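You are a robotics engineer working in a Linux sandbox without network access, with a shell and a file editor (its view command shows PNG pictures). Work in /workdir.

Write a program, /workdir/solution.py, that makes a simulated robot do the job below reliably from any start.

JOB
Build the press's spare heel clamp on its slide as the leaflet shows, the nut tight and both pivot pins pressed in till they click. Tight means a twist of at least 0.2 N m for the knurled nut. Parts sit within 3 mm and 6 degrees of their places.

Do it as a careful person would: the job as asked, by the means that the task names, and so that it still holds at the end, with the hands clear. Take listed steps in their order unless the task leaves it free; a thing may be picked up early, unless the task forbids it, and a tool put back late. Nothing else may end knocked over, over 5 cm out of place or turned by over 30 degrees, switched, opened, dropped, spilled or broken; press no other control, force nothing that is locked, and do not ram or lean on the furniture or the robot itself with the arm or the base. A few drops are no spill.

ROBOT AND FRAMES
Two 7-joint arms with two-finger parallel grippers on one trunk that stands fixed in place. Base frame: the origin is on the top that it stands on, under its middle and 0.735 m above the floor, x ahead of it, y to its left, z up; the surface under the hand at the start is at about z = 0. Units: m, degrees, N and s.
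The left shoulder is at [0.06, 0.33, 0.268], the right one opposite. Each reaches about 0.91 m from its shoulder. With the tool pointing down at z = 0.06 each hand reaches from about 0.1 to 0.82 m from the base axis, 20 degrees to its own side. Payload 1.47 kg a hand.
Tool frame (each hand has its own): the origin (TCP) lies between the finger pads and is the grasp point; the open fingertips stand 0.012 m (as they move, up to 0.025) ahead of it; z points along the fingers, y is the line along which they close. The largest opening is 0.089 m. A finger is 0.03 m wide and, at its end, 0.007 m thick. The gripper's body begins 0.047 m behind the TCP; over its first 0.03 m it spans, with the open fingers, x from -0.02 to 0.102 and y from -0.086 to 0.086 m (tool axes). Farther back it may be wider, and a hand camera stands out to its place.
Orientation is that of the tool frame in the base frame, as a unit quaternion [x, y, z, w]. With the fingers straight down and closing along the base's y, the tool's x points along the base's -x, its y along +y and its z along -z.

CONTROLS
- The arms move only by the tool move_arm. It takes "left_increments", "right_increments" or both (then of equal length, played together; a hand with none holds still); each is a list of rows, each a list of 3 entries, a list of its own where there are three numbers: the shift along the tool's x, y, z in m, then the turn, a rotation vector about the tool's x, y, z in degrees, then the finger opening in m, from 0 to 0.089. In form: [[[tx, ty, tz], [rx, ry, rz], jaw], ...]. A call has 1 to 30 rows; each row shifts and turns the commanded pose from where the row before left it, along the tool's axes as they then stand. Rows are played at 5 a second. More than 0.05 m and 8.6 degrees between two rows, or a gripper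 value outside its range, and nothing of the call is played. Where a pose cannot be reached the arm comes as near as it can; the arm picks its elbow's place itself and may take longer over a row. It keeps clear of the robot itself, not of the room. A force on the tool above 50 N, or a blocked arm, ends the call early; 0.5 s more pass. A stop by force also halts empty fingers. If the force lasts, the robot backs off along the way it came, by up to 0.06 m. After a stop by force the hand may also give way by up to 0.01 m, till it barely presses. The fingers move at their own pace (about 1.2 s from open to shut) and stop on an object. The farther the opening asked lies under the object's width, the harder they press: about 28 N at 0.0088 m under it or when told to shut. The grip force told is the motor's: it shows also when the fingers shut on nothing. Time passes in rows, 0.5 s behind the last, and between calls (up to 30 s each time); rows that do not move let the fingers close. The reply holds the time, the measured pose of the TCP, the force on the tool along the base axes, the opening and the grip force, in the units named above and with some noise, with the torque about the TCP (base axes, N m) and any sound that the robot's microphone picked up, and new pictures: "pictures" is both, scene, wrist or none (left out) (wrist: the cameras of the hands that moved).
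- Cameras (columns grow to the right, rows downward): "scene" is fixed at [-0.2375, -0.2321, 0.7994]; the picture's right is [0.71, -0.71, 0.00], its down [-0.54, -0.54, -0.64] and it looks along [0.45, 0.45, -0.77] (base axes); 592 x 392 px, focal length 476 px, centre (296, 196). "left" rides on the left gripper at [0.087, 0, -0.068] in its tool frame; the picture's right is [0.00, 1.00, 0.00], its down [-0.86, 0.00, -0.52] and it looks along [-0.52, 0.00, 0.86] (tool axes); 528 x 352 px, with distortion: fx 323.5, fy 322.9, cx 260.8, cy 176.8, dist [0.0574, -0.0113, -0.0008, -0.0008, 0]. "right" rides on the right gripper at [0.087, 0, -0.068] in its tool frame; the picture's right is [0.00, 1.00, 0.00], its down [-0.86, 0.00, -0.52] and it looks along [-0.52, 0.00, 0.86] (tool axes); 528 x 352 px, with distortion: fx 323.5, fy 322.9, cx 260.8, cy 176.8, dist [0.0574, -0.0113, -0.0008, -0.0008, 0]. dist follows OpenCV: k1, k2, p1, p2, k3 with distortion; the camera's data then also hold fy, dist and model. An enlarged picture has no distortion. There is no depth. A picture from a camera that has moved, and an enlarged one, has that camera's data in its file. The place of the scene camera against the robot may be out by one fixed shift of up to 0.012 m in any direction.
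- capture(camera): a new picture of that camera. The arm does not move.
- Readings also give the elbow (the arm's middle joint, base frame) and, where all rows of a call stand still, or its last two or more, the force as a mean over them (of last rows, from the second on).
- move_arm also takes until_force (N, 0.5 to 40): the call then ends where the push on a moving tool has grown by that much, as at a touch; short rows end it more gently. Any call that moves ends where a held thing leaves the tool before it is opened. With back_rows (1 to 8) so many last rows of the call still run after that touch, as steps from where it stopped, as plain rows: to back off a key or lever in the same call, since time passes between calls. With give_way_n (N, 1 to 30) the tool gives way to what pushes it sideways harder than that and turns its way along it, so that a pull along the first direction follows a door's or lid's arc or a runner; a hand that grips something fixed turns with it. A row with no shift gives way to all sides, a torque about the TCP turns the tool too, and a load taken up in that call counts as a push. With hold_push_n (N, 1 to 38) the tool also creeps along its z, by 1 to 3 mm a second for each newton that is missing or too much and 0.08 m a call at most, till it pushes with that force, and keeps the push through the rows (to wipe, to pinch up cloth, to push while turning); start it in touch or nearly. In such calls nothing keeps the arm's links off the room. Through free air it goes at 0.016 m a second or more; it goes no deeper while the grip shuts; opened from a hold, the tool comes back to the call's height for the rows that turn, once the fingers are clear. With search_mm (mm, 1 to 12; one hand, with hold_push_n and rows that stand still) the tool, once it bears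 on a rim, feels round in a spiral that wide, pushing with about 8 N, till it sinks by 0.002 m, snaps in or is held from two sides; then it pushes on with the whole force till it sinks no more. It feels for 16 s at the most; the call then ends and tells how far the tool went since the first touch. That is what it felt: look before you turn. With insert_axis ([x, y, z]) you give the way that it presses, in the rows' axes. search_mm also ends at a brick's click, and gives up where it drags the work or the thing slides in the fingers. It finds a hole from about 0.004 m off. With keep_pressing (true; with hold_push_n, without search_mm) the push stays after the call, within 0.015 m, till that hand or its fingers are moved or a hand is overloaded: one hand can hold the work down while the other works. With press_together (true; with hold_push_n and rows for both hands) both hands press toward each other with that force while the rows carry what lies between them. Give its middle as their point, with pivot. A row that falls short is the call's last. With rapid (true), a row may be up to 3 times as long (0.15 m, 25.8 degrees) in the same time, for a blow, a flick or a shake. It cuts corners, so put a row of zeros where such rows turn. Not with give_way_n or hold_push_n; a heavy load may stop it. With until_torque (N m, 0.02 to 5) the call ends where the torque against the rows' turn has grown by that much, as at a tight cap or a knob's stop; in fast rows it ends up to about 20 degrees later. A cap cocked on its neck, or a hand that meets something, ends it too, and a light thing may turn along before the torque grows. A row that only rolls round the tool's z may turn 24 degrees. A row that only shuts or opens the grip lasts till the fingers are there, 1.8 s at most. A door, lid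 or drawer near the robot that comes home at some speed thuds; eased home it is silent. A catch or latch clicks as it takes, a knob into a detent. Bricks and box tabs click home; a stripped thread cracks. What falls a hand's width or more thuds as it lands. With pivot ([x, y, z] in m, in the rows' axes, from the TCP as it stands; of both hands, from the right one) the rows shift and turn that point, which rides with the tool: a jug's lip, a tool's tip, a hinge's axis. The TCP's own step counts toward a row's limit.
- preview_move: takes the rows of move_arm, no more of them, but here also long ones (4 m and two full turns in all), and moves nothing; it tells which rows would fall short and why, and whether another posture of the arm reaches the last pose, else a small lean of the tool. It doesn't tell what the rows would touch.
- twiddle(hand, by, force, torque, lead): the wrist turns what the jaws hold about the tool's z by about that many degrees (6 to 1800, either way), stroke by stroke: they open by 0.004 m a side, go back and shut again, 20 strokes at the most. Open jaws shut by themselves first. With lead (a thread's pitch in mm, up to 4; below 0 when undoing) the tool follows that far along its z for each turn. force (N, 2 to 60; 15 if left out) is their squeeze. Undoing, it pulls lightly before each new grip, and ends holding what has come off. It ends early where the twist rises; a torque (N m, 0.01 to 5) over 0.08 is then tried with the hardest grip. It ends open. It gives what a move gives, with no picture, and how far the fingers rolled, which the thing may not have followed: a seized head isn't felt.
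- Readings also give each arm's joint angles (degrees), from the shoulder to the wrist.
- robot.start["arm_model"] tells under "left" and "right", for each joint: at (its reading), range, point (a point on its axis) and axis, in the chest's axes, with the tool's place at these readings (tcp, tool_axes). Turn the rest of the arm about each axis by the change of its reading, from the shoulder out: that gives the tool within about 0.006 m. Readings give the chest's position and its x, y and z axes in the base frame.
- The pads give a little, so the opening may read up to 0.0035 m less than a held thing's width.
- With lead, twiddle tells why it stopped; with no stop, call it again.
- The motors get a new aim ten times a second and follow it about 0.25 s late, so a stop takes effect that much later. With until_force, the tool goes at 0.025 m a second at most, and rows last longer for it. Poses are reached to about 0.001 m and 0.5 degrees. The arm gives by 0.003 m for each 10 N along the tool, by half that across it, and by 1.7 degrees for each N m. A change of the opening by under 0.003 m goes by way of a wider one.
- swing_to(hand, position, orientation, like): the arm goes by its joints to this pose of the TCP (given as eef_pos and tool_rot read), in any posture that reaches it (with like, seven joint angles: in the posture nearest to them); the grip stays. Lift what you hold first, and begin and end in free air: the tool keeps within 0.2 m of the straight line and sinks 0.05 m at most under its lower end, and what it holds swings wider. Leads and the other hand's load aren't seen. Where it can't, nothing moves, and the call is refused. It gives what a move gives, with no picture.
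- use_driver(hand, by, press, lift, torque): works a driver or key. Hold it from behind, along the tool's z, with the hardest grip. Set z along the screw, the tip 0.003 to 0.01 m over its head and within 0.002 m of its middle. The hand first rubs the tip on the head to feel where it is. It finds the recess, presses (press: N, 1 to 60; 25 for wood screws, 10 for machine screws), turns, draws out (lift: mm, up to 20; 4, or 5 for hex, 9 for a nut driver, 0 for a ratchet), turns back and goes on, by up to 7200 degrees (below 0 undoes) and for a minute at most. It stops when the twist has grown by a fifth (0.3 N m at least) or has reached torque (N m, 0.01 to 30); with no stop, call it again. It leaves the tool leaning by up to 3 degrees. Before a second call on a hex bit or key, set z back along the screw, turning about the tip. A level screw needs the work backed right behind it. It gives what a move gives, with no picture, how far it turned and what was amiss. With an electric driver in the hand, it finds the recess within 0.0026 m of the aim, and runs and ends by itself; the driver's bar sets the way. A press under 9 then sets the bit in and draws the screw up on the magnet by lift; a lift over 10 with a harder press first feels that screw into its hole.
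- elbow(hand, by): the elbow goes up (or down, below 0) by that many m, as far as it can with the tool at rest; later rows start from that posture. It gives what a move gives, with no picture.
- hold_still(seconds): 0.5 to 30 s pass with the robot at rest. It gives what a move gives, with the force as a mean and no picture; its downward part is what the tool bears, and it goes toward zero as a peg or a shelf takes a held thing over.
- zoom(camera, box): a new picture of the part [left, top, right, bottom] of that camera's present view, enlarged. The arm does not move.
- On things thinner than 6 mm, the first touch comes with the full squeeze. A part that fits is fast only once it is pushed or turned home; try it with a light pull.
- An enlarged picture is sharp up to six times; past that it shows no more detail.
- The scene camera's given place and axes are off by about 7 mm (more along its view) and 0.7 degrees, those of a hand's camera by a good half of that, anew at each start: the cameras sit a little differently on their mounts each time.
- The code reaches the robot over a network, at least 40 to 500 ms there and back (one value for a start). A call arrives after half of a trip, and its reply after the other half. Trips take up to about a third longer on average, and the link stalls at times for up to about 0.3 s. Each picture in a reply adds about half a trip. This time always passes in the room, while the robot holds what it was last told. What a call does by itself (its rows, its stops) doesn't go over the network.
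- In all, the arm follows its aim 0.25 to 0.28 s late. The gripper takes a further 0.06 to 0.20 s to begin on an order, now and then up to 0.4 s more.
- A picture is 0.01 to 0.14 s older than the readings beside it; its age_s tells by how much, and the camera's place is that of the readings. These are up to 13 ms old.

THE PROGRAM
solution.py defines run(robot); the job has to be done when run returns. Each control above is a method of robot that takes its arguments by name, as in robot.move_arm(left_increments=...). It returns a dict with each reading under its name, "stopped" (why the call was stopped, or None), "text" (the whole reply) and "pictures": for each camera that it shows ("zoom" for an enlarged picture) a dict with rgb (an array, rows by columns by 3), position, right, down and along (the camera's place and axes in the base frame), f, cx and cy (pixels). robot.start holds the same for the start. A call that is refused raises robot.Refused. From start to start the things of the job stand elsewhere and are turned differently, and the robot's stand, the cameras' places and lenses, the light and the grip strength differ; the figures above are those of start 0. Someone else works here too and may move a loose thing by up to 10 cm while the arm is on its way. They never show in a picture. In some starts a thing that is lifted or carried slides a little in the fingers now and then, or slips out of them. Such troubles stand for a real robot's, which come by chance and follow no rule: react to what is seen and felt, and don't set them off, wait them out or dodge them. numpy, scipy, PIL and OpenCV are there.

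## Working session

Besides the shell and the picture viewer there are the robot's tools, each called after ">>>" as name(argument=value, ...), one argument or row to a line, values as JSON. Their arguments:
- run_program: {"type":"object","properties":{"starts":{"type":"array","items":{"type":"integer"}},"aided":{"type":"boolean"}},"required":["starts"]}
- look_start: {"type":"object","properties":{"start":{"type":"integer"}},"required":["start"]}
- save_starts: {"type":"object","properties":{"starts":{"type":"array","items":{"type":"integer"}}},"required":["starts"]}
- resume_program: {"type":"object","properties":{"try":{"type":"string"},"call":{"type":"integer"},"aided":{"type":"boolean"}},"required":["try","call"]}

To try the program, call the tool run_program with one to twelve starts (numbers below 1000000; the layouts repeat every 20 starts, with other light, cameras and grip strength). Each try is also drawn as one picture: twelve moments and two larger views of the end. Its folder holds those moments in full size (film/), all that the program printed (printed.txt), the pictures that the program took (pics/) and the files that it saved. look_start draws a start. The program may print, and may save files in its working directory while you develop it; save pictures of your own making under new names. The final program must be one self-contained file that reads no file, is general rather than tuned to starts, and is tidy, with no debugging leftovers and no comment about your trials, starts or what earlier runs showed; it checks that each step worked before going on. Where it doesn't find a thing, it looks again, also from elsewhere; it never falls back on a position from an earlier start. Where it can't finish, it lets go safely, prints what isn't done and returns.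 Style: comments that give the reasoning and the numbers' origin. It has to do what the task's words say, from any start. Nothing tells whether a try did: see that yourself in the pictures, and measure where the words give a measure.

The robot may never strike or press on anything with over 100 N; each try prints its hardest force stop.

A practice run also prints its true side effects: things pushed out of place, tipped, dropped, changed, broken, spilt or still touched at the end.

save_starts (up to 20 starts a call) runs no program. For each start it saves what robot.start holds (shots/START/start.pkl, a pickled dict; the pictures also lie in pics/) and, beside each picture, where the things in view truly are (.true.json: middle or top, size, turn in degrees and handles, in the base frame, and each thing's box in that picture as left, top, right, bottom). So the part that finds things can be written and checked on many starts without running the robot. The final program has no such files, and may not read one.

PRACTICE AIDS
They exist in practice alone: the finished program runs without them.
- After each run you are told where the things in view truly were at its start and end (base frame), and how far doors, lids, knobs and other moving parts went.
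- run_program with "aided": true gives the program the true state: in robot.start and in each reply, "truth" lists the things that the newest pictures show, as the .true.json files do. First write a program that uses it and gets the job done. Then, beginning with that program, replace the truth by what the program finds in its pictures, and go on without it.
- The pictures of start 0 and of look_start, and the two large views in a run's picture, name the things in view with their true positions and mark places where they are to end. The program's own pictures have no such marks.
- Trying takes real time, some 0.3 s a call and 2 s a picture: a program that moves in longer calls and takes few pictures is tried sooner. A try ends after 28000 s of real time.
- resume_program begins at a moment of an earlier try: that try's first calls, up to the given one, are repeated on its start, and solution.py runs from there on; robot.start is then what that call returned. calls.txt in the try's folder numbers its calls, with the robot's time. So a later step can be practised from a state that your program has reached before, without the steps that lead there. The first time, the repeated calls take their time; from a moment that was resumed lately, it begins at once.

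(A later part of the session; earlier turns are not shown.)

```bash
cd /workdir && sed -n 200,680p solution.py
```

```text
                    tangents.append(np.tile([0.0, 0.0, 1.0], (len(z), 1)))
        points, tangents = np.vstack(points), np.vstack(tangents)
        seen = ~self.hides(points, eye)
        seen[self.faint] &= ~self.hides(points[self.faint], 2 * points[self.faint] - eye)
        return points[seen], tangents[seen]

    def patches(self):
        """Flat or convex pieces of the surface, as corner points, that together fill the silhouette."""
        pieces = []
        for outline, z0, z1, _, _ in self.prisms[:1]:  # further prisms are fittings of another colour
            outline = cv2.approxPolyDP(outline.astype(np.float32), 0.5, True)[:, 0]
            foot, top = (np.c_[outline, np.full(len(outline), z)] for z in (z0, z1))
            pieces += [(foot, False), (top, False)]
            pieces += [(np.array([foot[k - 1], foot[k], top[k], top[k - 1]]), False) for k in range(len(top))]
        for centre, profile in [] if self.prisms else self.bodies:
            rims = [np.c_[arc(*centre, r, 0, 345, 24), np.full(24, z)] for r, z in profile]
            pieces += [(np.vstack(pair), True) for pair in zip(rims[:-1], rims[1:])]
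        return pieces


# All sizes below were measured on the parts with the hand cameras.

def make_slide():
    """Origin: on the bench, on the axis of the boss; x points to the threaded stud."""
    slide = Solid(4).prism(rounded(-62, 128, -98, 98, 10), 0, 18)
    slide.body(0, 0, [(10, 18), (10, 26)]).bore(0, 0, 5.1, 2, 26)
    slide.body(71, 0, [(3.85, 18), (3.85, 42), (3, 44)], faint=[1])
    for side in (-1, 1):
        slide.bore(20, side * 68, 4.25, 2, 18)
        slide.body(-14, side * 66, [(4, 18), (4, 25.5), (1.9, 28.7)], faint=[1])
        slide.prism([(56, side * 18.6), (88, side * 18.6), (88, side * 22.6), (56, side * 22.6)], 18, 25)
        for x in (-52.2, 117.8):
            slide.body(x, side * 88, [(3.8, 18), (3.8, 20.7)], faint=[0])
    return slide


def make_band():
    """Origin: under the hole in the tab; the open end points to -x."""
    wall = np.vstack([[(-113, -41)], arc(-61, 0, 41, -90, 90, 37), [(-113, 41), (-113, 34.1)],
                      arc(-61, 0, 31.1, 90, -90, 37), [(-113, -34.1)]])
    return Solid(2).prism(wall, 0, 36).prism(rounded(-27, 16.8, -15.8, 15.8, 4), 0, 10).bore(0, 0, 4.8, -1, 10)


def make_arm(side):
    """Origin: under the pivot hole. The green arm (side -1) mirrors the red one."""
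    outline = np.array([(-62, -25.7), (-60, -2), (-46, 10), (0, 15), (16, 11), (94, 3), (99, -2), (99, -10),
                        (94, -15), (16, -13), (-38, -14), (-44, -25.7)]) * (1, side)
    arm = Solid(2).prism(outline, 0, 12).bore(0, 0, 4.5, -1, 12).bore(-34, -2 * side, 4.65, -1, 12)
    return arm.body(88, -6 * side, [(4, 12), (4, 23.5), (1.7, 26.7)], faint=[1])


def make_leaflet_grid():
    """The lines between the leaflet's pictures, on its sloping face."""
    def on_face(y, up):
        return -97 + 0.443 * up, y, 0.895 * up

    grid = Solid(6)
    for up in (5, 98, 183):
        grid.printed(on_face(-203, up), on_face(203, up))
    for y, up in ((-203, 5), (-101, 98), (0, 5), (101, 98), (203, 5)):
        grid.printed(on_face(y, up), on_face(y, 183))
    return grid


SLIDE = make_slide()
BAND = make_band()
RING = Solid(1.5).body(0, 0, [(17.95, 0), (17.95, 12)]).bore(0, 0, 10.5, -1, 12)
NUT = Solid(1.2).body(0, 0, [(8, 0), (8, 5.99), (13.6, 6), (13.6, 16.3), (12.25, 18)], faint=[1])
NUT.bore(0, 0, 4.4, -1, 18).bore(0, 0, 4.4, -1, 0)  # both rims: it may fall upside down
TIE_BAR = Solid(2).prism(rounded(-74, 74, -10, 10, 9.99), 0, 10).bore(62, 0, 4.9, -1, 10).bore(-62, 0, 4.9, -1, 10)
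# A pin's origin lies under its collar.
LAST_PIN = Solid(1.2).body(0, 0, [(2.7, -24), (4.9, -21.5), (4.9, -0.01), (13.2, 0), (13.9, 0.8), (13.9, 11.2),
                                  (13.2, 12), (5, 12.01), (5, 41.2), (2.8, 44.3)], faint=[1, 2, 3, 6, 8])
PIVOT_PIN = Solid(1).body(0, 0, [(2.2, -24), (4, -21), (4, -0.01), (9, 0), (9, 2), (7.4, 2.01), (7.4, 12.7),
                                 (9, 12.71), (9, 15.2), (8.5, 16)], faint=[1, 2, 5, 6, 8])
PIN_BLOCK = Solid(3).prism(rounded(-75, 75, -22, 22, 4), 0, 28)
BLOCK_TOP = 28

# What the hands must keep off. The leaflet is a wedge on its side: x runs from its front to its back.
LEAFLET = Solid(50).prism([(-97, 0), (97, 0), (48, 265), (34, 265)], -210, 210)
LEAFLET_UPRIGHT = pose(turn=(90, 0, 0))
LEAFLET_GRID = make_leaflet_grid()
TRUNK = Solid(50).prism(rounded(-115, 68, -28, 28, 5), 70, 115).body(0, 0, [(48, 0), (48, 75), (21, 76), (21, 400)])
ARM_COLUMN = Solid(50).body(0, 0, [(65, 0), (65, 12), (48, 13), (48, 200)])
# To the touch, an arm's base reaches further ahead than it looks; this body covers that with a margin of 5.
ARM_BASE = Solid(50).body(18.5, 0, [(67, 0), (67, 88), (55, 89), (55, 200)])
SHOULDER = {"left": np.array([60, 330, 268.0]), "right": np.array([60, -330, 268.0])}


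def fingertip(width):
    """How far the fingertips stand ahead of the TCP: they swing on links as the jaws move."""
    return np.interp(width, [0, 20, 36, 60, 75, 89], [24.4, 25.2, 24.6, 21.3, 17.6, 12.5])


def hand_boxes(width):
    """The gripper as boxes (x0, x1, y0, y1, z0, z1) in the tool frame, the fingers first."""
    tip, half = fingertip(width), width / 2
    finger = [(-15, 15, half, half + 7.3, tip - 42, tip),             # pad plate
              (-7.5, 7.5, half + 7, half + 13.5, tip - 42, tip - 11),  # bar on its back
              (-14, 14, half + 3, half + 18, -47, tip - 40)]           # knuckle
    link = [(-7, 7, half + 18, half + 32, -60, tip - 48), (-7, 7, half + 32, min(half + 55, 86), -75, tip - 57)]
    pairs = [box for x0, x1, y0, y1, z0, z1 in finger + link
             for box in ((x0, x1, y0, y1, z0, z1), (x0, x1, -y1, -y0, z0, z1))]
    return pairs + [(-30, 30, -54, 54, -90, -45), (-50, 50, -54, 54, -190, -90), (60, 110, -16, 16, -110, -62)]


# ---------------------------------------------------------------- seeing

# Hue range (degrees), saturation range and brightness range (bench = 1) once the bench is balanced to BENCH_TINT.
BENCH_TINT = np.array([1.0, 0.93, 0.79], np.float32)
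COLOURS = {
    "red": [((-25, 11), (0.36, 1), (0.12, 9))],
    "orange": [((10, 33), (0.62, 1), (0.12, 9))],
    "brass": [((29, 75), (0.48, 1), (0.2, 9)),
              ((35, 90), (0.25, 1), (1.15, 9)), ((0, 360), (0, 1), (1.33, 9))],  # where it glints
    "wood": [((20, 44), (0.36, 0.8), (0.25, 9))],
    "green": [((85, 175), (0.25, 1), (0.08, 9))],
    "slate": [((170, 280), (0.04, 0.6), (0.12, 0.95)), ((0, 360), (0, 0.1), (0.12, 0.6))],
    "black": [((0, 360), (0, 1), (0, 0.48))],
    "steel": [((0, 360), (0, 0.12), (0.3, 9))],
    # For a grey pin on the grey slide. Here the brightness counts against that of the slate nearby.
    "unlike slate": [((0, 360), (0, 0.14), (1.17, 9)), ((0, 360), (0, 0.4), (0.05, 0.85))],
}


class View:
    """One undistorted picture with its camera; for a hand camera also the tool's pose and the fingers' mask."""

    def __init__(self, picture, mount_error=None, tool=None, width=None):
        self.rgb = np.ascontiguousarray(picture["rgb"])
        self.size = np.array(self.rgb.shape[1::-1])
        self.f, self.centre = picture["f"], np.array([picture["cx"], picture["cy"]])
        self.stated = pose(1000 * np.array(picture["position"]))
        axes = np.c_[picture["right"], picture["down"], picture["along"]]
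        self.stated[:3, :3] = Rotation.from_matrix(axes).as_matrix()
        self.calibrated = mount_error is not None
        self.camera = self.stated @ mount_error if self.calibrated else self.stated
        self.tool = tool
        self.tones = 16 * np.sqrt(self.rgb.astype(np.float32) + 4)  # the root lifts edges between dark faces
        self.fingers = np.zeros(self.rgb.shape[:2], np.uint8)
        for x0, x1, y0, y1, z0, z1 in [] if tool is None else hand_boxes(width)[:6]:
            corners = list(itertools.product((x0 - 1, x1 + 1), (y0 - 0.7, y1 + 0.7), (z0, z1 + 1)))
            cv2.fillConvexPoly(self.fingers, cv2.convexHull(self.project(carry(tool, corners)).astype(np.int32)), 1)
        self._hsv = None

    @property
    def eye(self):
        return self.camera[:3, 3]

    def project(self, points, camera=None):
        camera = self.camera if camera is None else camera
        local = (np.asarray(points, float) - camera[:3, 3]) @ camera[:3, :3]
        return local[..., :2] / np.maximum(local[..., 2:], 1) * self.f + self.centre

    def on_level(self, pixel, z):
        """Where the pixel's ray meets the height z (far off if it does not point down)."""
        ray = self.camera[:3, :3] @ np.r_[(np.asarray(pixel) - self.centre) / self.f, 1]
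        return self.eye + ray * (z - self.eye[2]) / min(ray[2], -0.01)

    def scale(self, point):
        """Pixels per mm at a point."""
        return self.f / max((point - self.eye) @ self.camera[:3, 2], 1)

    def shows(self, pixels):
        cell = np.clip(pixels, 0, self.size - 1).astype(int)
        return ((pixels > 2) & (pixels < self.size - 2)).all(-1) & (self.fingers[cell[..., 1], cell[..., 0]] == 0)

    def mask(self, colour):
        if self._hsv is None:
            smooth = cv2.GaussianBlur(self.rgb, (0, 0), 0.8).astype(np.float32)
            h, s, v = cv2.split(cv2.cvtColor(smooth, cv2.COLOR_RGB2HSV))
            bench = (h > 15) & (h < 90) & (s > 0.08) & (s < 0.42) & (v > 60)
            tint = np.median(smooth[bench], axis=0) if bench.mean() > 0.05 else 160 * BENCH_TINT
            self._hsv = cv2.cvtColor(smooth * (BENCH_TINT / tint), cv2.COLOR_RGB2HSV)
        h, s, v = cv2.split(self._hsv)
        if colour == "unlike slate":
            slate = np.float32(self.mask("slate"))
            v = v * cv2.blur(slate, (71, 71)) / (cv2.blur(slate * v, (71, 71)) + 1e-4)
        return (self.fingers == 0) & np.any([((h - h0) % 360 <= h1 - h0) & (s >= s0) & (s <= s1) & (v >= v0) & (v <= v1)
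                                             for (h0, h1), (s0, s1), (v0, v1) in COLOURS[colour]], axis=0)

    def nearest_edges(self, pixels, normals, reach):
        """Offset along each normal to the likeliest edge within reach (pixels), and that edge's contrast."""
        steps = np.arange(-np.ceil(reach) - 2, np.ceil(reach) + 2.1, 0.5)
        line = pixels[:, None] + normals[:, None] * steps[:, None] - 0.5
        aside = 1.2 * normals[:, None, ::-1] * (1, -1)
        profile = sum(cv2.remap(self.tones, (line + k * aside).astype(np.float32), None, cv2.INTER_LINEAR,
                                borderMode=cv2.BORDER_REPLICATE) for k in (-1, 0, 1)) / 3
        contrast, steps = norm(profile[:, 4:] - profile[:, :-4]), steps[3:-3]
        before, here, after = contrast[:, :-2], contrast[:, 1:-1], contrast[:, 2:]
        peaks = here * ((here > before) & (here >= after) & (here > EDGE_CONTRAST))
        best = np.arange(len(pixels)), (np.sqrt(peaks) * np.exp(-(steps / reach) ** 2)).argmax(1)
        bend = np.minimum(before[best] - 2 * here[best] + after[best], -1e-6)
        return steps[best[1]] + np.clip(0.25 * (before[best] - after[best]) / bend, -0.5, 0.5), peaks[best]


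EDGE_CONTRAST = 8  # about three times the cameras' grain on the scale of View.tones
# How far a fit may stray from its first guess: shifts along, then turns about the axes of the frame it works in.
ON_BENCH = (50, 50, 0.05, 0.05, 0.05, 30)
ON_BENCH_ROUGHLY = (50, 50, 1.5, 0.3, 0.3, 30)  # takes up the error of a camera that is not calibrated
ANY_WAY = (20, 20, 20, 20, 20, 20)
IN_JAWS = (3, 0.5, 3, 0.5, 5, 3)


def match_edges(solid, T, view, reach, others=()):
    """The solid's edge points in sight, their pixels and normals, and the picture's edges next to them."""
    points, tangents = solid.edges(carry(inv(T), view.eye))
    world = carry(T, points)
    keep = view.shows(view.project(world))
    for other, place in others:
        keep[keep] = ~other.hides(carry(inv(place), world[keep]), carry(inv(place), view.eye))
    if keep.sum() < 8:
        return None
    points, pixels = points[keep], view.project(world[keep])
    normals = unit(view.project(carry(T, points + 0.1 * tangents[keep])) - pixels)[:, ::-1] * (1, -1)
    scale = view.scale(world[keep].mean(0))
    offsets, contrast = view.nearest_edges(pixels, normals, max(2, reach * scale))
    return SimpleNamespace(points=points, pixels=pixels, normals=normals, offsets=offsets, contrast=contrast,
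                           scale=scale, view=view, share=keep.mean())


def support(solid, T, view, others=(), pixels=0.8):
    """The share of the solid's visible edges that the picture bears out."""
    found = match_edges(solid, T, view, 0.6, others)
    if found is None:
        return 0.0
    close = (found.contrast > 0) & (np.abs(found.offsets) < max(pixels, 0.35 * found.scale))
    return close.mean() * min(1, found.share / 0.3)


def fit(solid, T, views, reaches, freedom=ON_BENCH, axes=None, others=(), mount=False, anchor=None):
    """Moves the pose T till the solid's edges lie on those of the pictures (robust Gauss-Newton).

    The steps are taken in the frame `axes`, and `freedom` counts from `anchor`. With `mount`, the camera's place on
    the hand is fitted as well and the views are updated."""
    anchor = T if anchor is None else anchor
    axes = pose(carry(anchor, solid.points.mean(0))) if axes is None else axes
    first, cameras = inv(axes) @ anchor, [view.camera for view in views]
    stiffness = 1 / np.array(tuple(freedom) + (MOUNT_FREEDOM if mount else ())) ** 2
    start = inv(axes) @ T @ inv(first)
    state = np.r_[start[:3, 3], turn_of(start), np.zeros(len(stiffness) - 6)]

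    def placed(x):
        return axes @ pose(x[:3], x[3:6]) @ first

    def camera_of(x, k):
        return cameras[k] @ pose(x[6:9], x[9:]) if mount else cameras[k]

    for reach in reaches:
        rows, misses, weights = [], [], []
        for k, view in enumerate(views):
            found = match_edges(solid, placed(state), view, reach, others)
            if found is None:
                continue
            moved = [view.project(carry(placed(x), found.points), camera_of(x, k))
                     for x in state + 0.01 * np.eye(len(state))]
            rows.append(((np.array(moved) - found.pixels) * found.normals).sum(2).T / (0.01 * found.scale))
            misses.append(found.offsets / found.scale)
            weights.append(np.minimum(found.contrast / 40, 1))
        if not rows:
            break
        rows, misses, weights = np.vstack(rows), np.concatenate(misses), np.concatenate(weights)
        step = np.zeros(len(state))
        for spread in reach * np.linspace(1, 0.3, 5):
            # Neighbouring samples err alike, so each counts as no better than about half the reach.
            w = weights / (1 + ((misses - rows @ step) / spread) ** 2) ** 2 / (0.5 * reach) ** 2
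            step = np.linalg.solve(rows.T @ (rows * w[:, None]) + np.diag(stiffness),
                                   rows.T @ (w * misses) - stiffness * state)
        state += step
        for k, view in enumerate(views):
            view.camera = camera_of(state, k)
    return placed(state)


MOUNT_FREEDOM = (4, 4, 4, 0.5, 0.5, 0.5)  # the stated error of a hand camera


def best_first(scored):
    return sorted(scored, key=lambda entry: -entry[0])


def cheapest_first(priced):
    return sorted(priced, key=lambda entry: entry[0])


def refine(solid, T, view, freedom=ON_BENCH, axes=None, others=()):
    """The best (support, pose) of several fits begun round T: a single fit may catch on a neighbouring edge."""
    up, side = view.camera[:3, 1], view.camera[:3, 0]
    if freedom[2] < 1:
        up = unit(up * (1, 1, 0))
    rough = fit(solid, T, [view], (3, 2, 1.5, 1), freedom, axes, others)
    starts = [T, rough] + [pose(nudge * way) @ rough for nudge in (-1.3, 1.3) for way in (up, side)]
    fits = [fit(solid, start, [view], (0.9, 0.6, 0.45), freedom, axes, others, anchor=T) for start in starts]
    return best_first((support(solid, T, view, others), T) for T in fits)[0]


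def silhouette(pieces, T, view, shrink):
    """The pieces drawn at the pose T in a picture shrunk by that factor, and the drawing's corner in it."""
    pixels = view.project(carry(T, np.vstack([corners for corners, _ in pieces]))) * shrink
    corner = np.floor(pixels.min(0)).astype(int) - 4
    drawing = np.zeros(np.minimum(np.ceil(pixels.max(0)).astype(int) + 4 - corner, 600)[::-1], np.uint8)
    ends = np.cumsum([len(corners) for corners, _ in pieces])
    for polygon, (_, convex) in zip(np.split(((pixels - corner - 0.5) * 8).astype(np.int32), ends), pieces):
        cv2.fillPoly(drawing, [cv2.convexHull(polygon) if convex else polygon], 1, shift=3)
    return drawing.astype(np.float32), corner


def find(solid, colour, lies, view, near=None, within=np.inf, others=()):
    """Places where the picture shows the solid, best first, as (score, pose).

    `lies` are its possible attitudes on the bench. Their silhouettes are slid over each patch of the solid's
    colour; the best matches are then fitted to the edges, and the score joins colour and edges."""
    middle = (solid.points.min(0) + solid.points.max(0)) / 2
    length = np.ptp(solid.points, axis=0).max()
    height = carry(lies[0], middle)[2]
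    scale = view.scale(view.on_level(view.size / 2, height) if near is None else np.r_[near[:2], height])
    shrink = min(1, 70 / (length * scale))
    span = length * scale * shrink
    coloured = cv2.resize(np.float32(view.mask(colour)), None, fx=shrink, fy=shrink, interpolation=cv2.INTER_AREA)
    hidden = cv2.resize(np.float32(view.fingers), coloured.shape[::-1], interpolation=cv2.INTER_AREA)
    pad, slack = 700, int(0.4 * span) + 2
    padded = np.pad(coloured + 0.3 * hidden, pad, constant_values=0.3)  # what is out of sight may be either
    density = cv2.GaussianBlur(coloured, (0, 0), max(1, span / 5), borderType=cv2.BORDER_CONSTANT)
    apart = np.ones((2 * int(span / 4) + 3,) * 2, np.uint8)
    rows, columns = np.nonzero((density == cv2.dilate(density, apart)) & (density > 0.08))
    seeds = [view.on_level((np.array([columns[k], rows[k]]) + 0.5) / shrink, height)
             for k in np.argsort(-density[rows, columns])[:100]]
    seeds = [s for s in seeds if norm(s[:2]) < 1100 and (near is None or norm(s[:2] - near[:2]) < within + length / 2)]
    pieces = solid.patches()

    def slid(T):
        drawing, corner = silhouette(pieces, T, view, shrink)
        left, top = np.clip(corner + pad - slack, 0, None)
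        window = padded[top:top + drawing.shape[0] + 2 * slack, left:left + drawing.shape[1] + 2 * slack]
        if window.shape != (drawing.shape[0] + 2 * slack, drawing.shape[1] + 2 * slack):
            return 0, T
        rim = cv2.dilate(drawing, np.ones((7, 7))) - drawing
        likeness = cv2.matchTemplate(window, drawing / max(drawing.sum(), 1) - rim / max(rim.sum(), 1), cv2.TM_CCORR)
        _, best, _, shift = cv2.minMaxLoc(likeness)
        centre = carry(T, middle)
        moved = view.on_level(view.project(centre) + (np.array(shift) - slack) / shrink, centre[2])
        return best, pose(moved - centre) @ T

    guesses = best_first(slid(flat(*(seed - carry(lie, middle))[:2]) @ lie) for seed in seeds[:16] for lie in lies)
    guesses = best_first(slid(slid(T)[1]) for _, T in guesses[:40])  # from near by, a shift changes the silhouette
    reaches = np.array([5, 4, 3, 2, 1.2, 0.8]) * (1 if length > 100 else 0.6)
    tried, results = [], []
    for likeness, T in guesses:
        if likeness < max(0.3, 0.6 * guesses[0][0]) or len(tried) == 8:
            break
        if all(norm(turn_of(inv(T) @ old)) > 25 or norm(carry(T, middle) - carry(old, middle)) > length / 4
               for old in tried):
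            tried.append(T)
            T = fit(solid, T, [view], reaches, ON_BENCH if view.calibrated else ON_BENCH_ROUGHLY, others=others)
            results.append((0.75 * support(solid, T, view, others) + 0.25 * likeness, T))
    return best_first(results)


def turned(lie, period=360, step=8):
    """One attitude at every heading."""
    return [flat(yaw=yaw) @ lie for yaw in np.arange(0, period, step)]


def fit_askew(solid, guesses, eye, views, others):
    """The best (support, pose) of fits begun at the guesses, also nearer to the eye or further, level or leaning."""
    lean = min(25, 1600 / np.ptp(solid.points, axis=0).max())  # about what a step of 28 under one end gives
    turns = lean * np.array([(0, 0, 0), (1, 0, 0), (-1, 0, 0), (0, 1, 0), (0, -1, 0)])
    fits = []
    for rise, turn, T in itertools.product((0, 9, -9, 18, -18, 28), turns, guesses):
        middle = carry(T, np.mean(solid.bounds, axis=0))
        if middle[2] + rise > 0:
            start = pose(middle + rise * (eye - middle) / (eye - middle)[2], turn) @ pose(-middle) @ T
            fitted = fit(solid, start, views, (6, 5, 4, 3, 2, 1.5, 1, 0.7), ANY_WAY, others=others)
            sunk = max(0, -2 - carry(fitted, solid.points)[:, 2].min())  # into the bench
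            fits.append((np.mean([support(solid, fitted, view, others) for view in views]) - sunk / 15, fitted))
            if fits[-1][0] > 0.85:
                break
    return best_first(fits)[0]


# ---------------------------------------------------------------- moving

class Setback(Exception):
    """A step did not go as planned; it may be tried again."""


class Stuck(Exception):
    """The job cannot go on."""


@functools.lru_cache(maxsize=None)
def hand_points(width, margin):
    """Points over the gripper's undersides and flanks, widened sideways by the margin."""
    points = []
    for k, (x0, x1, y0, y1, z0, z1) in enumerate(hand_boxes(width)):
        step, grow, sink = (4.5, margin, 0) if k < 4 else (8, margin, 1) if k < 10 else (22, margin + 6, 6)
        x, y = (np.linspace(a - grow, b + grow, int((b - a + 2 * grow) / step) + 2) for a, b in ((x0, x1), (y0, y1)))
        points += itertools.product(x, y, [z1 + sink] if k < 10 else [z1 + sink, (z0 + z1) / 2, z0])
    return np.array(points)


class Bench:
    """What is known to stand where: name -> (solid, pose)."""

    def __init__(self):
        self.things = {"trunk": (TRUNK, flat())}
        for side, shoulder in SHOULDER.items():
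            self.things[side + " column"] = (ARM_COLUMN, flat(*shoulder[:2]))
            self.things[side + " base"] = (ARM_BASE, flat(*shoulder[:2]))

    def touches(self, points, but=(), berth=0, only=None):
        """Is any point inside a thing? With a berth, the low things count as boxes that much wider all round."""
        for name, (solid, T) in self.things.items():
            if name not in but and name in (only or self.things):
                local, (low, high) = carry(inv(T), points), solid.bounds
                grow = berth if high[2] < 100 else 0
                near = ((local > low - (grow, grow, 0)) & (local < high + (grow, grow, 0))).all(1)
                if near.any() and (grow or solid.contains(local[near]).any()):
                    return True
        return False

    def around(self, name, T=None):
        """The things near enough to the named one to hide some of it."""
        place = (self.things[name][1] if T is None else T)[:2, 3]
        return [(solid, T) for other, (solid, T) in self.things.items()
                if other not in (name, "wall", "leaflet") and solid is not ARM_BASE and norm(T[:2, 3] - place) < 200]

    def clearance(self, T, width, but=()):
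        """Roughly how much room the gripper has at the pose T: 0 if it would touch something."""
        if carry(T, hand_points(width, -1.5))[:, 2].min() < 0.5:
            return 0
        for margin in (12, 8, 5, 3, 1.5):
            if not self.touches(carry(T, hand_points(width, margin)), but):
                return margin
        return 0


class Linkage:
    """One arm's joints, from the robot's arm model: foretells the postures that the arm takes along a path."""

    # Balls round the upper arm (3), the forearm (4), the wrist (2), the gripper (2) and the camera.
    RADII = np.array([75, 75, 85, 70, 60, 60, 65, 55, 55, 65, 75, 35])

    def __init__(self, model, chest):
        self.zero, self.limits = np.array(model["at"]), np.array(model["range"])
        self.axes, self.points = np.array(model["axis"]), 1000 * np.array(model["point"]) + chest
        self.tool = pose(1000 * np.array(model["tcp"]) + chest)
        self.tool[:3, :3] = Rotation.from_matrix(np.transpose(model["tool_axes"])).as_matrix()

    def forward(self, joints):
        """The tool's pose, and each joint's axis and a point on it."""
        T, axes, points = np.eye(4), [], []
        for axis, point, angle in zip(self.axes, self.points, joints - self.zero):
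            axes.append(T[:3, :3] @ axis)
            points.append(carry(T, point))
            turn = pose(turn=axis * angle)
            turn[:3, 3] = point - turn[:3, :3] @ point
            T = T @ turn
        return T @ self.tool, np.array(axes), np.array(points)

    def jacobian(self, joints):
        T, axes, points = self.forward(joints)
        return T, np.vstack([np.cross(axes, T[:3, 3] - points).T / 1000, axes.T])

    def step_to(self, joints, goal):
        """The posture that reaches a nearby goal with the least turning, as the robot picks it; None if none does."""
        for _ in range(10):
            T, jacobian = self.jacobian(joints)
            miss = np.r_[(goal[:3, 3] - T[:3, 3]) / 1000, np.radians(turn_of(goal @ inv(T)))]
            if norm(miss) < 0.001:
                return joints
            change = np.degrees(np.linalg.pinv(jacobian) @ miss)
            free = ~(((joints <= self.limits[:, 0]) & (change < 0)) | ((joints >= self.limits[:, 1]) & (change > 0)))
            if not free.all():
                change = np.degrees(np.linalg.pinv(jacobian * free) @ miss)
            joints = np.clip(joints + change / max(1, np.abs(change).max() / 20), *self.limits.T)
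        return None

    def at_limit(self, joints):
        return bool(((joints < self.limits[:, 0] + 1) | (joints > self.limits[:, 1] - 1)).any() or abs(joints[6]) > 168)
```

```bash
cd /workdir && sed -n 680,1120p solution.py
```

```text
    def raising_elbow(self, joints):
        """The postures through which the elbow gets to its highest while the tool stays."""
        goal, postures = self.forward(joints)[0], [joints]
        for _ in range(60):
            swivel = 5 * np.linalg.svd(self.jacobian(postures[-1])[1])[2][-1]
            tries = [self.step_to(postures[-1] + sign * swivel, goal) for sign in (-1, 1)]
            tries = [q for q in tries if q is not None and not self.at_limit(q)]
            best = max([postures[-1]] + tries, key=self.elbow_height)
            if self.elbow_height(best) < self.elbow_height(postures[-1]) + 0.5:
                break
            postures.append(best)
        return postures

    def elbow_height(self, joints):
        return self.forward(joints)[2][3, 2]

    def grazes_shoulder(self, joints):
        """Would the open gripper come within 10 of the arm's own shoulder, a drum 95 across on joint 2's axis?"""
        T, axes, points = self.forward(joints)
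        offsets = carry(T, hand_points(89, 0)) - points[1]
        return norm(offsets - np.outer(np.clip(offsets @ axes[1], -70, 70), axes[1])).min() < 57.5

    def balls(self, joints):
        T, axes, (shoulder, _, upper, elbow, wrist, _, _) = self.forward(joints)
        toward_elbow = axes[4] * np.sign(axes[4] @ (elbow - wrist))
        return np.vstack([shoulder + np.outer([0.45, 0.8], upper - shoulder), elbow,
                          wrist + np.outer([310, 210, 105, 0], toward_elbow),
                          carry(T, [(0, 0, -260), (0, 0, -190), (0, 0, -120), (0, 0, -45), (90, 0, -80)])])


class Hand:
    """One arm. Rows act on the commanded pose, which the robot does not report, so it is tracked here as `aim`."""

    SCATTER = 0.6  # the joints settle in steps of about 0.15 degrees: the tool stands this far from its aim

    def __init__(self, robot, side):
        self.robot, self.side, self.shoulder = robot, side, SHOULDER[side]
        self.jaw, self.mount_error, self.parked, self.clicks = 89, None, False, 0
        self.held = None  # the pose of the part in the jaws, in the tool's frame
        self.linkage = Linkage(robot.start["arm_model"][side], 1000 * np.array(robot.start["chest position"]))
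        self.lens = robot.start["pictures"][side]
        self.read(robot.start)
        self.reset_aim()

    def read(self, reply):
        self.reply = reply
        self.T = pose(1000 * np.array(reply[self.side + "_eef_pos"]))
        self.T[:3, :3] = Rotation.from_quat(reply[self.side + "_tool_rot"]).as_matrix()
        self.width = 1000 * np.float64(reply[self.side + "_width"])
        self.force = np.array(reply[self.side + "_wrist_force"])
        self.moment = np.array(reply[self.side + "_moment"])
        self.joints = np.array(reply[self.side + "_joint angles"])
        self.clicks += "snap" in reply["text"] or "click" in reply["text"]

    def reset_aim(self):
        self.aim, self.doubt, self.turn_samples = self.T.copy(), self.SCATTER ** 2, 1

    def correct_aim(self, travel):
        """Averages the scattered readings into the aim (a scalar Kalman filter); only valid without load."""
        self.doubt += (0.003 * travel) ** 2 + 0.01
        gain = self.doubt / (self.doubt + self.SCATTER ** 2)
        self.doubt *= 1 - gain
        self.turn_samples = min(self.turn_samples + 1, 5)
        miss = inv(self.aim) @ self.T
        self.aim = self.aim @ pose(gain * miss[:3, 3], turn_of(miss) / self.turn_samples)

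    def rows(self, poses, jaws):
        steps = [inv(a) @ b for a, b in zip([self.aim] + poses, poses)]
        rows = [[np.round(step[:3, 3] / 1000, 7).tolist(), np.round(turn_of(step), 5).tolist(), float(jaw) / 1000]
                for step, jaw in zip(steps, jaws)]
        return {self.side + "_increments": rows}

    def play(self, poses, jaws=None, **options):
        """Moves through the poses, one a row. Returns whether a stop that was asked for ended the move."""
        jaws = [self.jaw] * len(poses) if jaws is None else jaws
        for k in range(0, len(poses), 30):
            start, end = self.aim, poses[k:k + 30][-1]
            self.read(self.robot.move_arm(**self.rows(poses[k:k + 30], jaws[k:k + 30]), **options))
            self.jaw = jaws[k:k + 30][-1]
            stopped = self.reply["stopped"] or ""
            miss, travel = inv(end) @ self.T, norm(end[:3, 3] - start[:3, 3])
            # An aim that is turned by 1 degree leads astray by 2 % of the way.
            astray = norm(miss[:3, 3]) > 5 + 2 * self.doubt ** 0.5 + 0.02 * travel or norm(turn_of(miss)) > 2.5
            if stopped or astray or "hold_push_n" in options:
                self.reset_aim()
                if not stopped:
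                    # A search that runs out leaves the aim on its spiral, and the arm sprung by 0.4 a newton.
                    self.aim[:3, 3] -= 0.4 * self.force
                    self.doubt += options.get("search_mm", 0) ** 2
            else:
                self.aim = end.copy()
                if norm(self.force[:2]) < 2.5 and self.force[2] < 2:
                    self.correct_aim(travel)
            if "left the tool" in stopped:
                raise Setback("it slipped out of the fingers")
            if stopped and options:
                return True
            if stopped or (astray and not options):
                raise Setback(f"the {self.side} hand did not get to its goal {stopped}")
        return False

    def line(self, goal, step, **options):
        """Straight to the goal in rows of at most `step`."""
        change = inv(self.aim) @ goal
        count = int(max(norm(change[:3, 3]) / step, norm(turn_of(change)) / 5)) + 1
        return self.play([self.aim @ pose(s * change[:3, 3], s * turn_of(change))
                          for s in np.arange(1, count + 1) / count], **options)

    def rise(self, by, step=10, **options):
        return self.line(flat(z=by) @ self.aim, step, **options)

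    def grip(self, width):
        self.play([self.aim], [width])

    def holds_twist(self, by, torque):
        """Turns what lies between the jaws with the hardest grip. Did the twist rise to that torque (N m)?"""
        self.read(self.robot.twiddle(hand=self.side, by=by, force=40, torque=torque, lead=1.25))
        self.reset_aim()
        return "torque asked" in (self.reply["stopped"] or "")

    def polar(self, T):
        """A pose as azimuth, radius and height about the shoulder, yaw against the azimuth, and lean (2 numbers).

        Joint 7 ends where that yaw is near 180, so paths in these numbers never run into its stop."""
        dx, dy = T[:2, 3] - self.shoulder[:2]
        azimuth, yaw = np.degrees(np.arctan2(dy, dx)), yaw_of(T @ downward())
        lean = turn_of(flat(yaw=-azimuth) @ T @ inv(downward(yaw=yaw - azimuth)))
        return np.r_[azimuth, np.hypot(dx, dy), T[2, 3], wrap(yaw - azimuth), lean[:2]]

    def unwind(self):
        """Turns joint 7 back toward its middle: the tool may begin wound further than the 180 that `polar` covers."""
        eased = np.r_[self.joints[:6], np.clip(self.joints[6], -70, 70)]
        self.line(self.aim @ inv(self.linkage.forward(self.joints)[0]) @ self.linkage.forward(eased)[0], 40)

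    def from_polar(self, q):
        return flat(*self.shoulder[:2], 0, q[0]) @ pose((q[1], 0, q[2]), (q[4], q[5], 0)) @ downward(yaw=q[3])

    def sweep(self, start, goal, step=40.0, turn=8.0):
        """Poses on an arc round the shoulder from start (left out) to goal."""
        a, b = self.polar(start), self.polar(goal)
        d = b - a
        way = norm([np.radians(d[0]) * max(a[1], b[1]), d[1], d[2]])
        leaning = norm(d[4:]) + abs(np.radians(d[0])) * max(norm(a[4:]), norm(b[4:]))
        count = int(max(way / step, (abs(d[0] + d[3]) + leaning) / turn)) + 1
        return [self.from_polar(a + d * k / count) for k in range(1, count + 1)]

    def strain(self, T):
        """A cost for an awkward pose: the arm folded (limit 135) or stretched (limit 648), joint 7 near its end,
        or the wrist near the other arm's shoulder."""
        flange = carry(T, (0, 0, -247)) - self.shoulder  # joint 6 lies 247 behind the TCP and 76 aside
        outward = unit(flange * (1, 1, 0))
        stretch = norm(flange - 76 * unit(outward - T[:3, 2] * (outward @ T[:3, 2])))
        twist = abs(self.polar(T)[3])
        gap = norm(flange[:2] + (0, 2 * self.shoulder[1]))
        if stretch > 640 or twist > 165 or gap < 200 or T[2, 2] > -0.3:
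            return np.inf
        return (max(0, 150 - stretch) / 15 + max(0, stretch - 400) / 150 + max(0, twist - 125) / 12 + twist / 400
                + max(0, 280 - gap) / 20)

    def reaches(self, goals):
        """Asks the robot whether it can go through these poses."""
        poses = []
        for goal in goals:
            poses += self.sweep(poses[-1] if poses else self.aim, goal, 150, 60)
        try:
            reply = self.robot.preview_move(**self.rows(poses, [self.jaw] * len(poses)))
        except self.robot.Refused:
            return False
        return "every row is in reach" in reply["text"]

    def look(self, at=None):
        """A picture from this hand's camera, enlarged round the given points if there are any."""
        size = np.array(self.lens["rgb"].shape[1::-1])
        low, high = np.zeros(2), size
        if at is not None:
            local = carry(inv(self.T @ CAMERA_MOUNT @ (flat() if self.mount_error is None else self.mount_error)), at)
            pixels = local[:, :2] / np.maximum(local[:, 2:], 1) * self.lens["f"] + (self.lens["cx"], self.lens["cy"])
            half = size * np.clip((np.ptp(pixels, axis=0) / size).max(), 0.25, 1) / 2
            centre = np.clip((pixels.min(0) + pixels.max(0)) / 2, half, size - half)
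            low, high = centre - half, centre + half
        reply = self.robot.zoom(camera=self.side, box=[int(round(v)) for v in (*low, *high)])
        return View(reply["pictures"]["zoom"], self.mount_error, self.T, self.width)


CAMERA_MOUNT = pose((86.5, 0, -68), (0, -31.13, 0)) @ flat(yaw=90)  # columns: right, down, along in tool axes


# ---------------------------------------------------------------- the leaflet's steps

@dataclasses.dataclass(eq=False)
class Grasp:
    tips: np.ndarray  # the tool's frame, moved to the fingertips, in the part's frame
    width: float      # between the shut jaws
    cost: float
    short: float = 0  # the fingers keep the part this far above its seat; it slides the rest of the way
    drags: bool = False  # for sliding the part, not for lifting it
    presses: bool = False  # the open fingertips only bear on the part's top
    taker: "Grasp" = None  # for a part that lies on its back: how the other hand takes it over

    @property
    def tool(self):
        return self.tips @ flat(z=-fingertip(self.width))


@dataclasses.dataclass(eq=False)
class Part:
    name: str
    solid: Solid
    colour: str
    seat: np.ndarray  # its pose on the slide
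    symmetry: int     # the turn about its z that leaves it the same; 0 for round parts
    depth: float      # how far above its seat it first meets its stud, boss or hole
    grasps: list
    spare_grasps: list = ()  # good for moving it about, not for seating it
    truing: list = ()  # grasps for bringing it to the middle of its play
    falls: float = 2.5  # from this height it drops onto its seat by itself
    proud: float = 0  # how far above its seat it rests till it is screwed or pressed down
    wide_berth: tuple = (0, 0, 0)  # sideways offset on the way down, to pass the band's wall
    last_seen: np.ndarray = None   # where to begin the search for it after a setback

    @property
    def is_pin(self):
        return self.solid in (LAST_PIN, PIVOT_PIN)

    @property
    def proof(self):
        """The share of its edges that a picture must bear out. Glints on bright steel hide many of them."""
        return 0.52 if self.colour == "steel" else 0.62

    @property
    def upright(self):
        return turned(flat(), self.symmetry) if self.symmetry else [flat(z=-self.solid.bounds[0][2])]

    @property
    def lies(self):
        """The ways in which it may come to rest after a fall, each at every heading."""
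        if self.symmetry:
            rolls = (90,) if self.solid is TIE_BAR else (90, -90, 180)
            return [self.upright] + [turned(tumbled(self.solid, roll)) for roll in rolls]
        on_head = [[overturned(self.solid)]] if self.solid in (NUT, PIVOT_PIN) else []
        dip = pose((0, 0, 0.9), (0, -5, 0)) if self.solid is LAST_PIN else flat()  # its long end hangs down
        return [self.upright] + on_head + [turned(dip @ on_side(self.solid), step=12)]

    @property
    def middle(self):
        return np.mean(self.solid.bounds, axis=0)

    def offset(self, a, b):
        """The least move that takes the part from pose a to one that looks like pose b."""
        return max((b @ flat(yaw=spin) @ inv(a) for spin in range(0, 360, self.symmetry or 1)), key=np.trace)

    def is_near(self, a, b, distance, angle):
        move, middle = self.offset(a, b), carry(a, self.middle)
        return norm(carry(move, middle) - middle) < distance and norm(turn_of(move)) < angle

    def box(self, T, margin):
        low, high = self.solid.bounds
        return carry(T, list(itertools.product(*zip(low - (margin, margin, 0), high + (margin, margin, 0)))))


def on_side(solid):
    """A round part lying on its widest rim, its top toward -x."""
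    return pose((0, 0, solid.bounds[1][0]), (0, -90, 0))


def overturned(solid):
    return pose((0, 0, solid.bounds[1][2]), (180, 0, 0))


def tumbled(solid, roll):
    """A flat part rolled about its length by about that much, at rest on the face of its hull nearest to its middle."""
    rolled = pose(turn=(roll, 0, 0))
    outline, z0, z1 = solid.prisms[0][:3]
    moments = cv2.moments(outline.astype(np.float32))
    middle = rolled @ (moments["m10"] / moments["m00"], moments["m01"] / moments["m00"], (z0 + z1) / 2, 1)
    planes = ConvexHull(carry(rolled, solid.points)).equations
    *normal, offset = max(planes[planes[:, 2] < -0.95], key=lambda plane: plane @ middle)
    return pose((0, 0, -offset), np.degrees(np.cross(normal, (0, 0, -1)))) @ rolled


def toppling(solid, roll):
    """A flat part on its edge, leant by 40 toward its underside. From 27 on, all of them fall over when let go."""
    T = pose(turn=(-np.copysign(40, roll), 0, 0)) @ tumbled(solid, roll)
    return flat(z=-carry(T, solid.points)[:, 2].min()) @ T


def from_above(at, yaw, width, lowest, pitch_cost, cost=0.0):
    """Grasps with the pads' middle line through `at` and the fingers' lowest corner at the height `lowest`.

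    They are upright or pitched: a pitched tool gets closer to the arm's own base."""
    grasps = []
    for pitch in (0, -10, 10, -20, 20):
        lean = np.radians(abs(pitch))
        beyond = (at[2] - lowest - 14.5 * np.sin(lean)) / np.cos(lean)  # 14.5: half a fingertip, less its rounding
        tips = downward(*at, yaw) @ pose(turn=(0, pitch, 0)) @ flat(z=beyond)
        grasps.append(Grasp(tips, width, cost + pitch_cost * abs(pitch) / 10))
    return grasps


def from_aslant(x, z, width, short, lean=30):
    """For a round part on its side: taken 90 - lean off the vertical, camera on top, it is seated with that lean."""
    return [Grasp(downward(x, 0, z) @ pose(turn=(0, -lean, 0)), width, 10, short)]


def tipping_over(solid, x, z, width):
    """For a round part that stands upside down: it is laid on its side first, from 6 above the bench."""
    return [dataclasses.replace(g, tips=overturned(solid) @ g.tips) for g in from_aslant(x, z, width, 6)]


def fallen_grasps(solid, sideways, endways):
    """From above, on a round part on its side: (z on its axis, width) across it, (z, width, lowest) along it."""
    radius = solid.bounds[1][0]
    grasps = [g for (z, width), yaw in itertools.product(sideways, (0, 180))
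              for g in from_above((-z, 0, radius), yaw, width, 3, 1.0)]
    grasps += [g for (z, width, lowest), aside, yaw in itertools.product(endways, (0, -9, 9), (90, -90))
               for g in from_above((-z, aside, lowest + 5), yaw, width, lowest, 1.0, 1 + abs(aside) / 9)[:1]]
    return [Grasp(inv(on_side(solid)) @ grasp.tips, grasp.width, grasp.cost) for grasp in grasps]


def edge_grasps(solid, *spots):
    """From above, across the thickness of a flat part that stands on either edge, at these x."""
    thickness, grasps = solid.prisms[0][2], []
    for roll, x, yaw in itertools.product((90, -90), spots, (0, 180)):
        lie = tumbled(solid, roll)
        top = carry(lie, solid.points[abs(solid.points[:, 0] - x) < 3])[:, 2].max()
        at = (*carry(lie, (x, 0, thickness / 2))[:2], top - 6)
        grasps += [Grasp(inv(lie) @ g.tips, thickness, g.cost + abs(x - spots[0]) / 20, short=3)
                   for g in from_above(at, yaw, thickness, top - 12, 1.0)]
    return grasps


def dragging(grasps):
    return [dataclasses.replace(grasp, drags=True) for grasp in grasps]


def on_top(solid, *spots):
    """For a flat part that lies close along something: the fingertips, 30 apart, press on it to slide it clear."""
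    top = solid.prisms[0][2]
    return [Grasp(downward(x, y, top, yaw), 30 - GAPE, 4 + abs(x - spots[0]) / 20 + abs(y) / 12,
                  drags=True, presses=True)
            for x, y, yaw in itertools.product(spots, (0, -12, 12), (-90, 90))]


def from_below(solid, first, second):
    """Either list of grasps mirrored onto a flat part's underside, with an upright one of the other list as taker."""
    mirror = flat(z=solid.prisms[0][2]) @ np.diag([1, 1, -1, 1])
    return [Grasp(mirror @ g.tips @ np.diag([1, -1, 1, 1]), g.width, g.cost, taker=taker)
            for givers, takers in ((first, second), (second, first)) for g, taker in itertools.product(givers, takers)
            if tilt_of(taker.tips) > 179 and g.tips[:3, 0] @ taker.tips[:3, 0] > 0]


def clamp_parts():
    """The parts in the leaflet's order, steps 2 to 8."""
    def arm(name, colour, side):
        def along(*spots):  # (x, y, slant of the line midway between the flanks, width)
            return [g for (x, y, slant, width), yaw in itertools.product(spots, (0, 180))
                    for g in from_above((x, y * side, 7), yaw + slant * side, width, 2.2, 1.0, abs(x - 30) / 20)]

        # The flanks taper, so the pads pinch with their rear edges, and the arm droops unless these lie by its centre
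        # of mass (x = 13.5). Pads that are pitched far begin to touch it 8 further ahead.
        grasps = [g for g in along((30, -1.8, -3.8, 24.2)) if tilt_of(g.tips) > 165] + along((22, -1.1, -4.5, 26))
        solid = make_arm(side)
        spare = along((4, 0.6, -2, 28)) + edge_grasps(solid, 14, -15, 45)
        spare += from_below(solid, along((-7, 0.7, 0, 28)), along((30, -1.8, -3.8, 24.2)))
        tail = dragging(along((50, -3, -3.7, 22.3), (68, -4.1, -3.7, 21), (85, -5.2, -3.7, 19.7)))
        spare += dragging(along((-22, -0.5, 3.6, 27.5))) + tail + on_top(solid, 14, 45, -15)
        return Part(name, solid, colour, flat(20, 68 * side, 18), 360, 11, grasps, spare, tail, falls=7,
                    wide_berth=(0, 4 * side, 0))

    def pivot_pin(name, side):
        grasps = from_above((0, 0, 9), 0, 17.8, 1, 2.0) + from_aslant(4.6, -2.8, 17.8, 11)
        spare = fallen_grasps(PIVOT_PIN, [(8, 17.8), (0, 17.8), (16, 17.8), (-16, 8)], [(-4, 40, 3)])
        spare += tipping_over(PIVOT_PIN, 0, 25, 8)
        return Part(name, PIVOT_PIN, "black", flat(20, 68 * side, 30), 0, 24, grasps, spare, proud=3)

    # The band is held by its wall: round the bend, where the inner pad rests on its two edges, or by a leg.
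    band = [g for way, yaw in itertools.product((0, -30, 30, -55, 55), (-90, 90))
            for g in from_above((*arc(-61, 0, 34, way, way, 1)[0], 29), way + yaw, 14, 18, 1.0, abs(way) / 100)]
    legs = [[g for yaw in (0, 180) for g in from_above((-77, 36.4 * side, 29), yaw - 1.6 * side, 9.3, 18, 1.0, 1.0)]
            for side in (-1, 1)]
    by_leg, fallen_band = legs[0] + legs[1], edge_grasps(BAND, -65, -85) + from_below(BAND, *legs)
    # The bar is held off its middle where the nut would be in the fingers' way.
    bar = [g for x in (0, -24, 24) for yaw in (0, 180) for g in from_above((x, 0, 6), yaw, 19.8, 2.2, 1.2, abs(x) / 60)]
    fallen_bar = edge_grasps(TIE_BAR, 0, -30, 30) + on_top(TIE_BAR, 0, -30, 30)
    nut = from_above((0, 0, 11), 0, 27.3, 4, 1.5) + from_aslant(0, 8, 27.3, 0)
    last_pin = from_above((0, 0, 29), 0, 10, 14.5, 0.6) + from_aslant(0, -1, 27.8, 11.5, 42)
    fallen_nut = fallen_grasps(NUT, [(11, 27.3)], [(9, 18, 8), (9, 18, 18.5)]) + tipping_over(NUT, -4, 9, 27.3)
    ring = from_above((0, 0, 7), 0, 35.6, 2.2, 1.0) + from_aslant(-3, 7, 35.6, 3)
    fallen_ring = fallen_grasps(RING, [(6, 35.6)], [(6, 12, 20)])
    fallen_pin = fallen_grasps(LAST_PIN, [(6, 27.8), (-3, 27.8), (15, 27.8), (29, 10), (-16, 9.8)], [(6, 12, 20.5)])
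    return [
        Part("height ring", RING, "brass", flat(0, 0, 18), 0, 8, ring, fallen_ring),
        Part("last pin", LAST_PIN, "steel", flat(0, 0, 30), 0, 20, last_pin, fallen_pin),
        Part("heel band", BAND, "orange", flat(71, 0, 18), 360, 26, band + by_leg, fallen_band, by_leg),
        Part("knurled nut", NUT, "brass", flat(71, 0, 28), 0, 16, nut, fallen_nut, proud=8),
        arm("red arm", "red", 1),
        arm("green arm", "green", -1),
        pivot_pin("red arm's pivot pin", 1),
        pivot_pin("green arm's pivot pin", -1),
        Part("tie bar", TIE_BAR, "brass", flat(108, 0, 30, 90), 180, 15, bar, fallen_bar, dragging(bar)),
    ]


# ---------------------------------------------------------------- the job

HIGH = 330  # a TCP this high clears the leaflet, the tallest thing on the bench
ALL_ROUND = unit(np.array([d for d in itertools.product((-1.0, 0.0, 1.0), repeat=3) if any(d)]))
# In the slide's frame: the walls behind the bench and at its left end, and the back of the bench to the right of the
# work, where things may be as tall as the leaflet.
WALLS = Solid(100).prism(rounded(505, 1500, -1500, 1500, 1), 0, 2000).prism(rounded(-1500, 520, 945, 1500, 1), 0, 2000)
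WALLS.prism(rounded(240, 505, -1500, -330, 1), 0, 265)


class Workplace:
    """Both hands and what they know of the bench: getting about, and finding things."""

    def __init__(self, robot):
        self.robot = robot
        self.hands = [Hand(robot, "left"), Hand(robot, "right")]
        self.bench = Bench()
        self.bench.things["wall"] = (WALLS, flat(220, -365))  # till the slide is found, the arms keep within these
        self.slide = None

    # -- getting about

    def other(self, hand):
        return self.hands[hand is self.hands[0]]

    def collides(self, hand, joints, T, load=None, but=()):
        """Would the arm meet itself, the other arm or the room? With T, the gripper and its load are tested too."""
        if hand.linkage.grazes_shoulder(joints):
            return True
        other = self.other(hand)
        balls, radii = hand.linkage.balls(joints), Linkage.RADII
        if (norm(balls[:, None] - other.linkage.balls(other.joints)) < radii[:, None] + radii + 15).any():
            return True
        points = (balls[:9, None] + radii[:9, None, None] * ALL_ROUND).reshape(-1, 3)
        if T is not None:
            own = hand_points(round(max(hand.jaw, hand.width)), 5)
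            points = np.vstack([points, carry(T, own if load is None else np.vstack([own, load])) - (0, 0, 10)])
```

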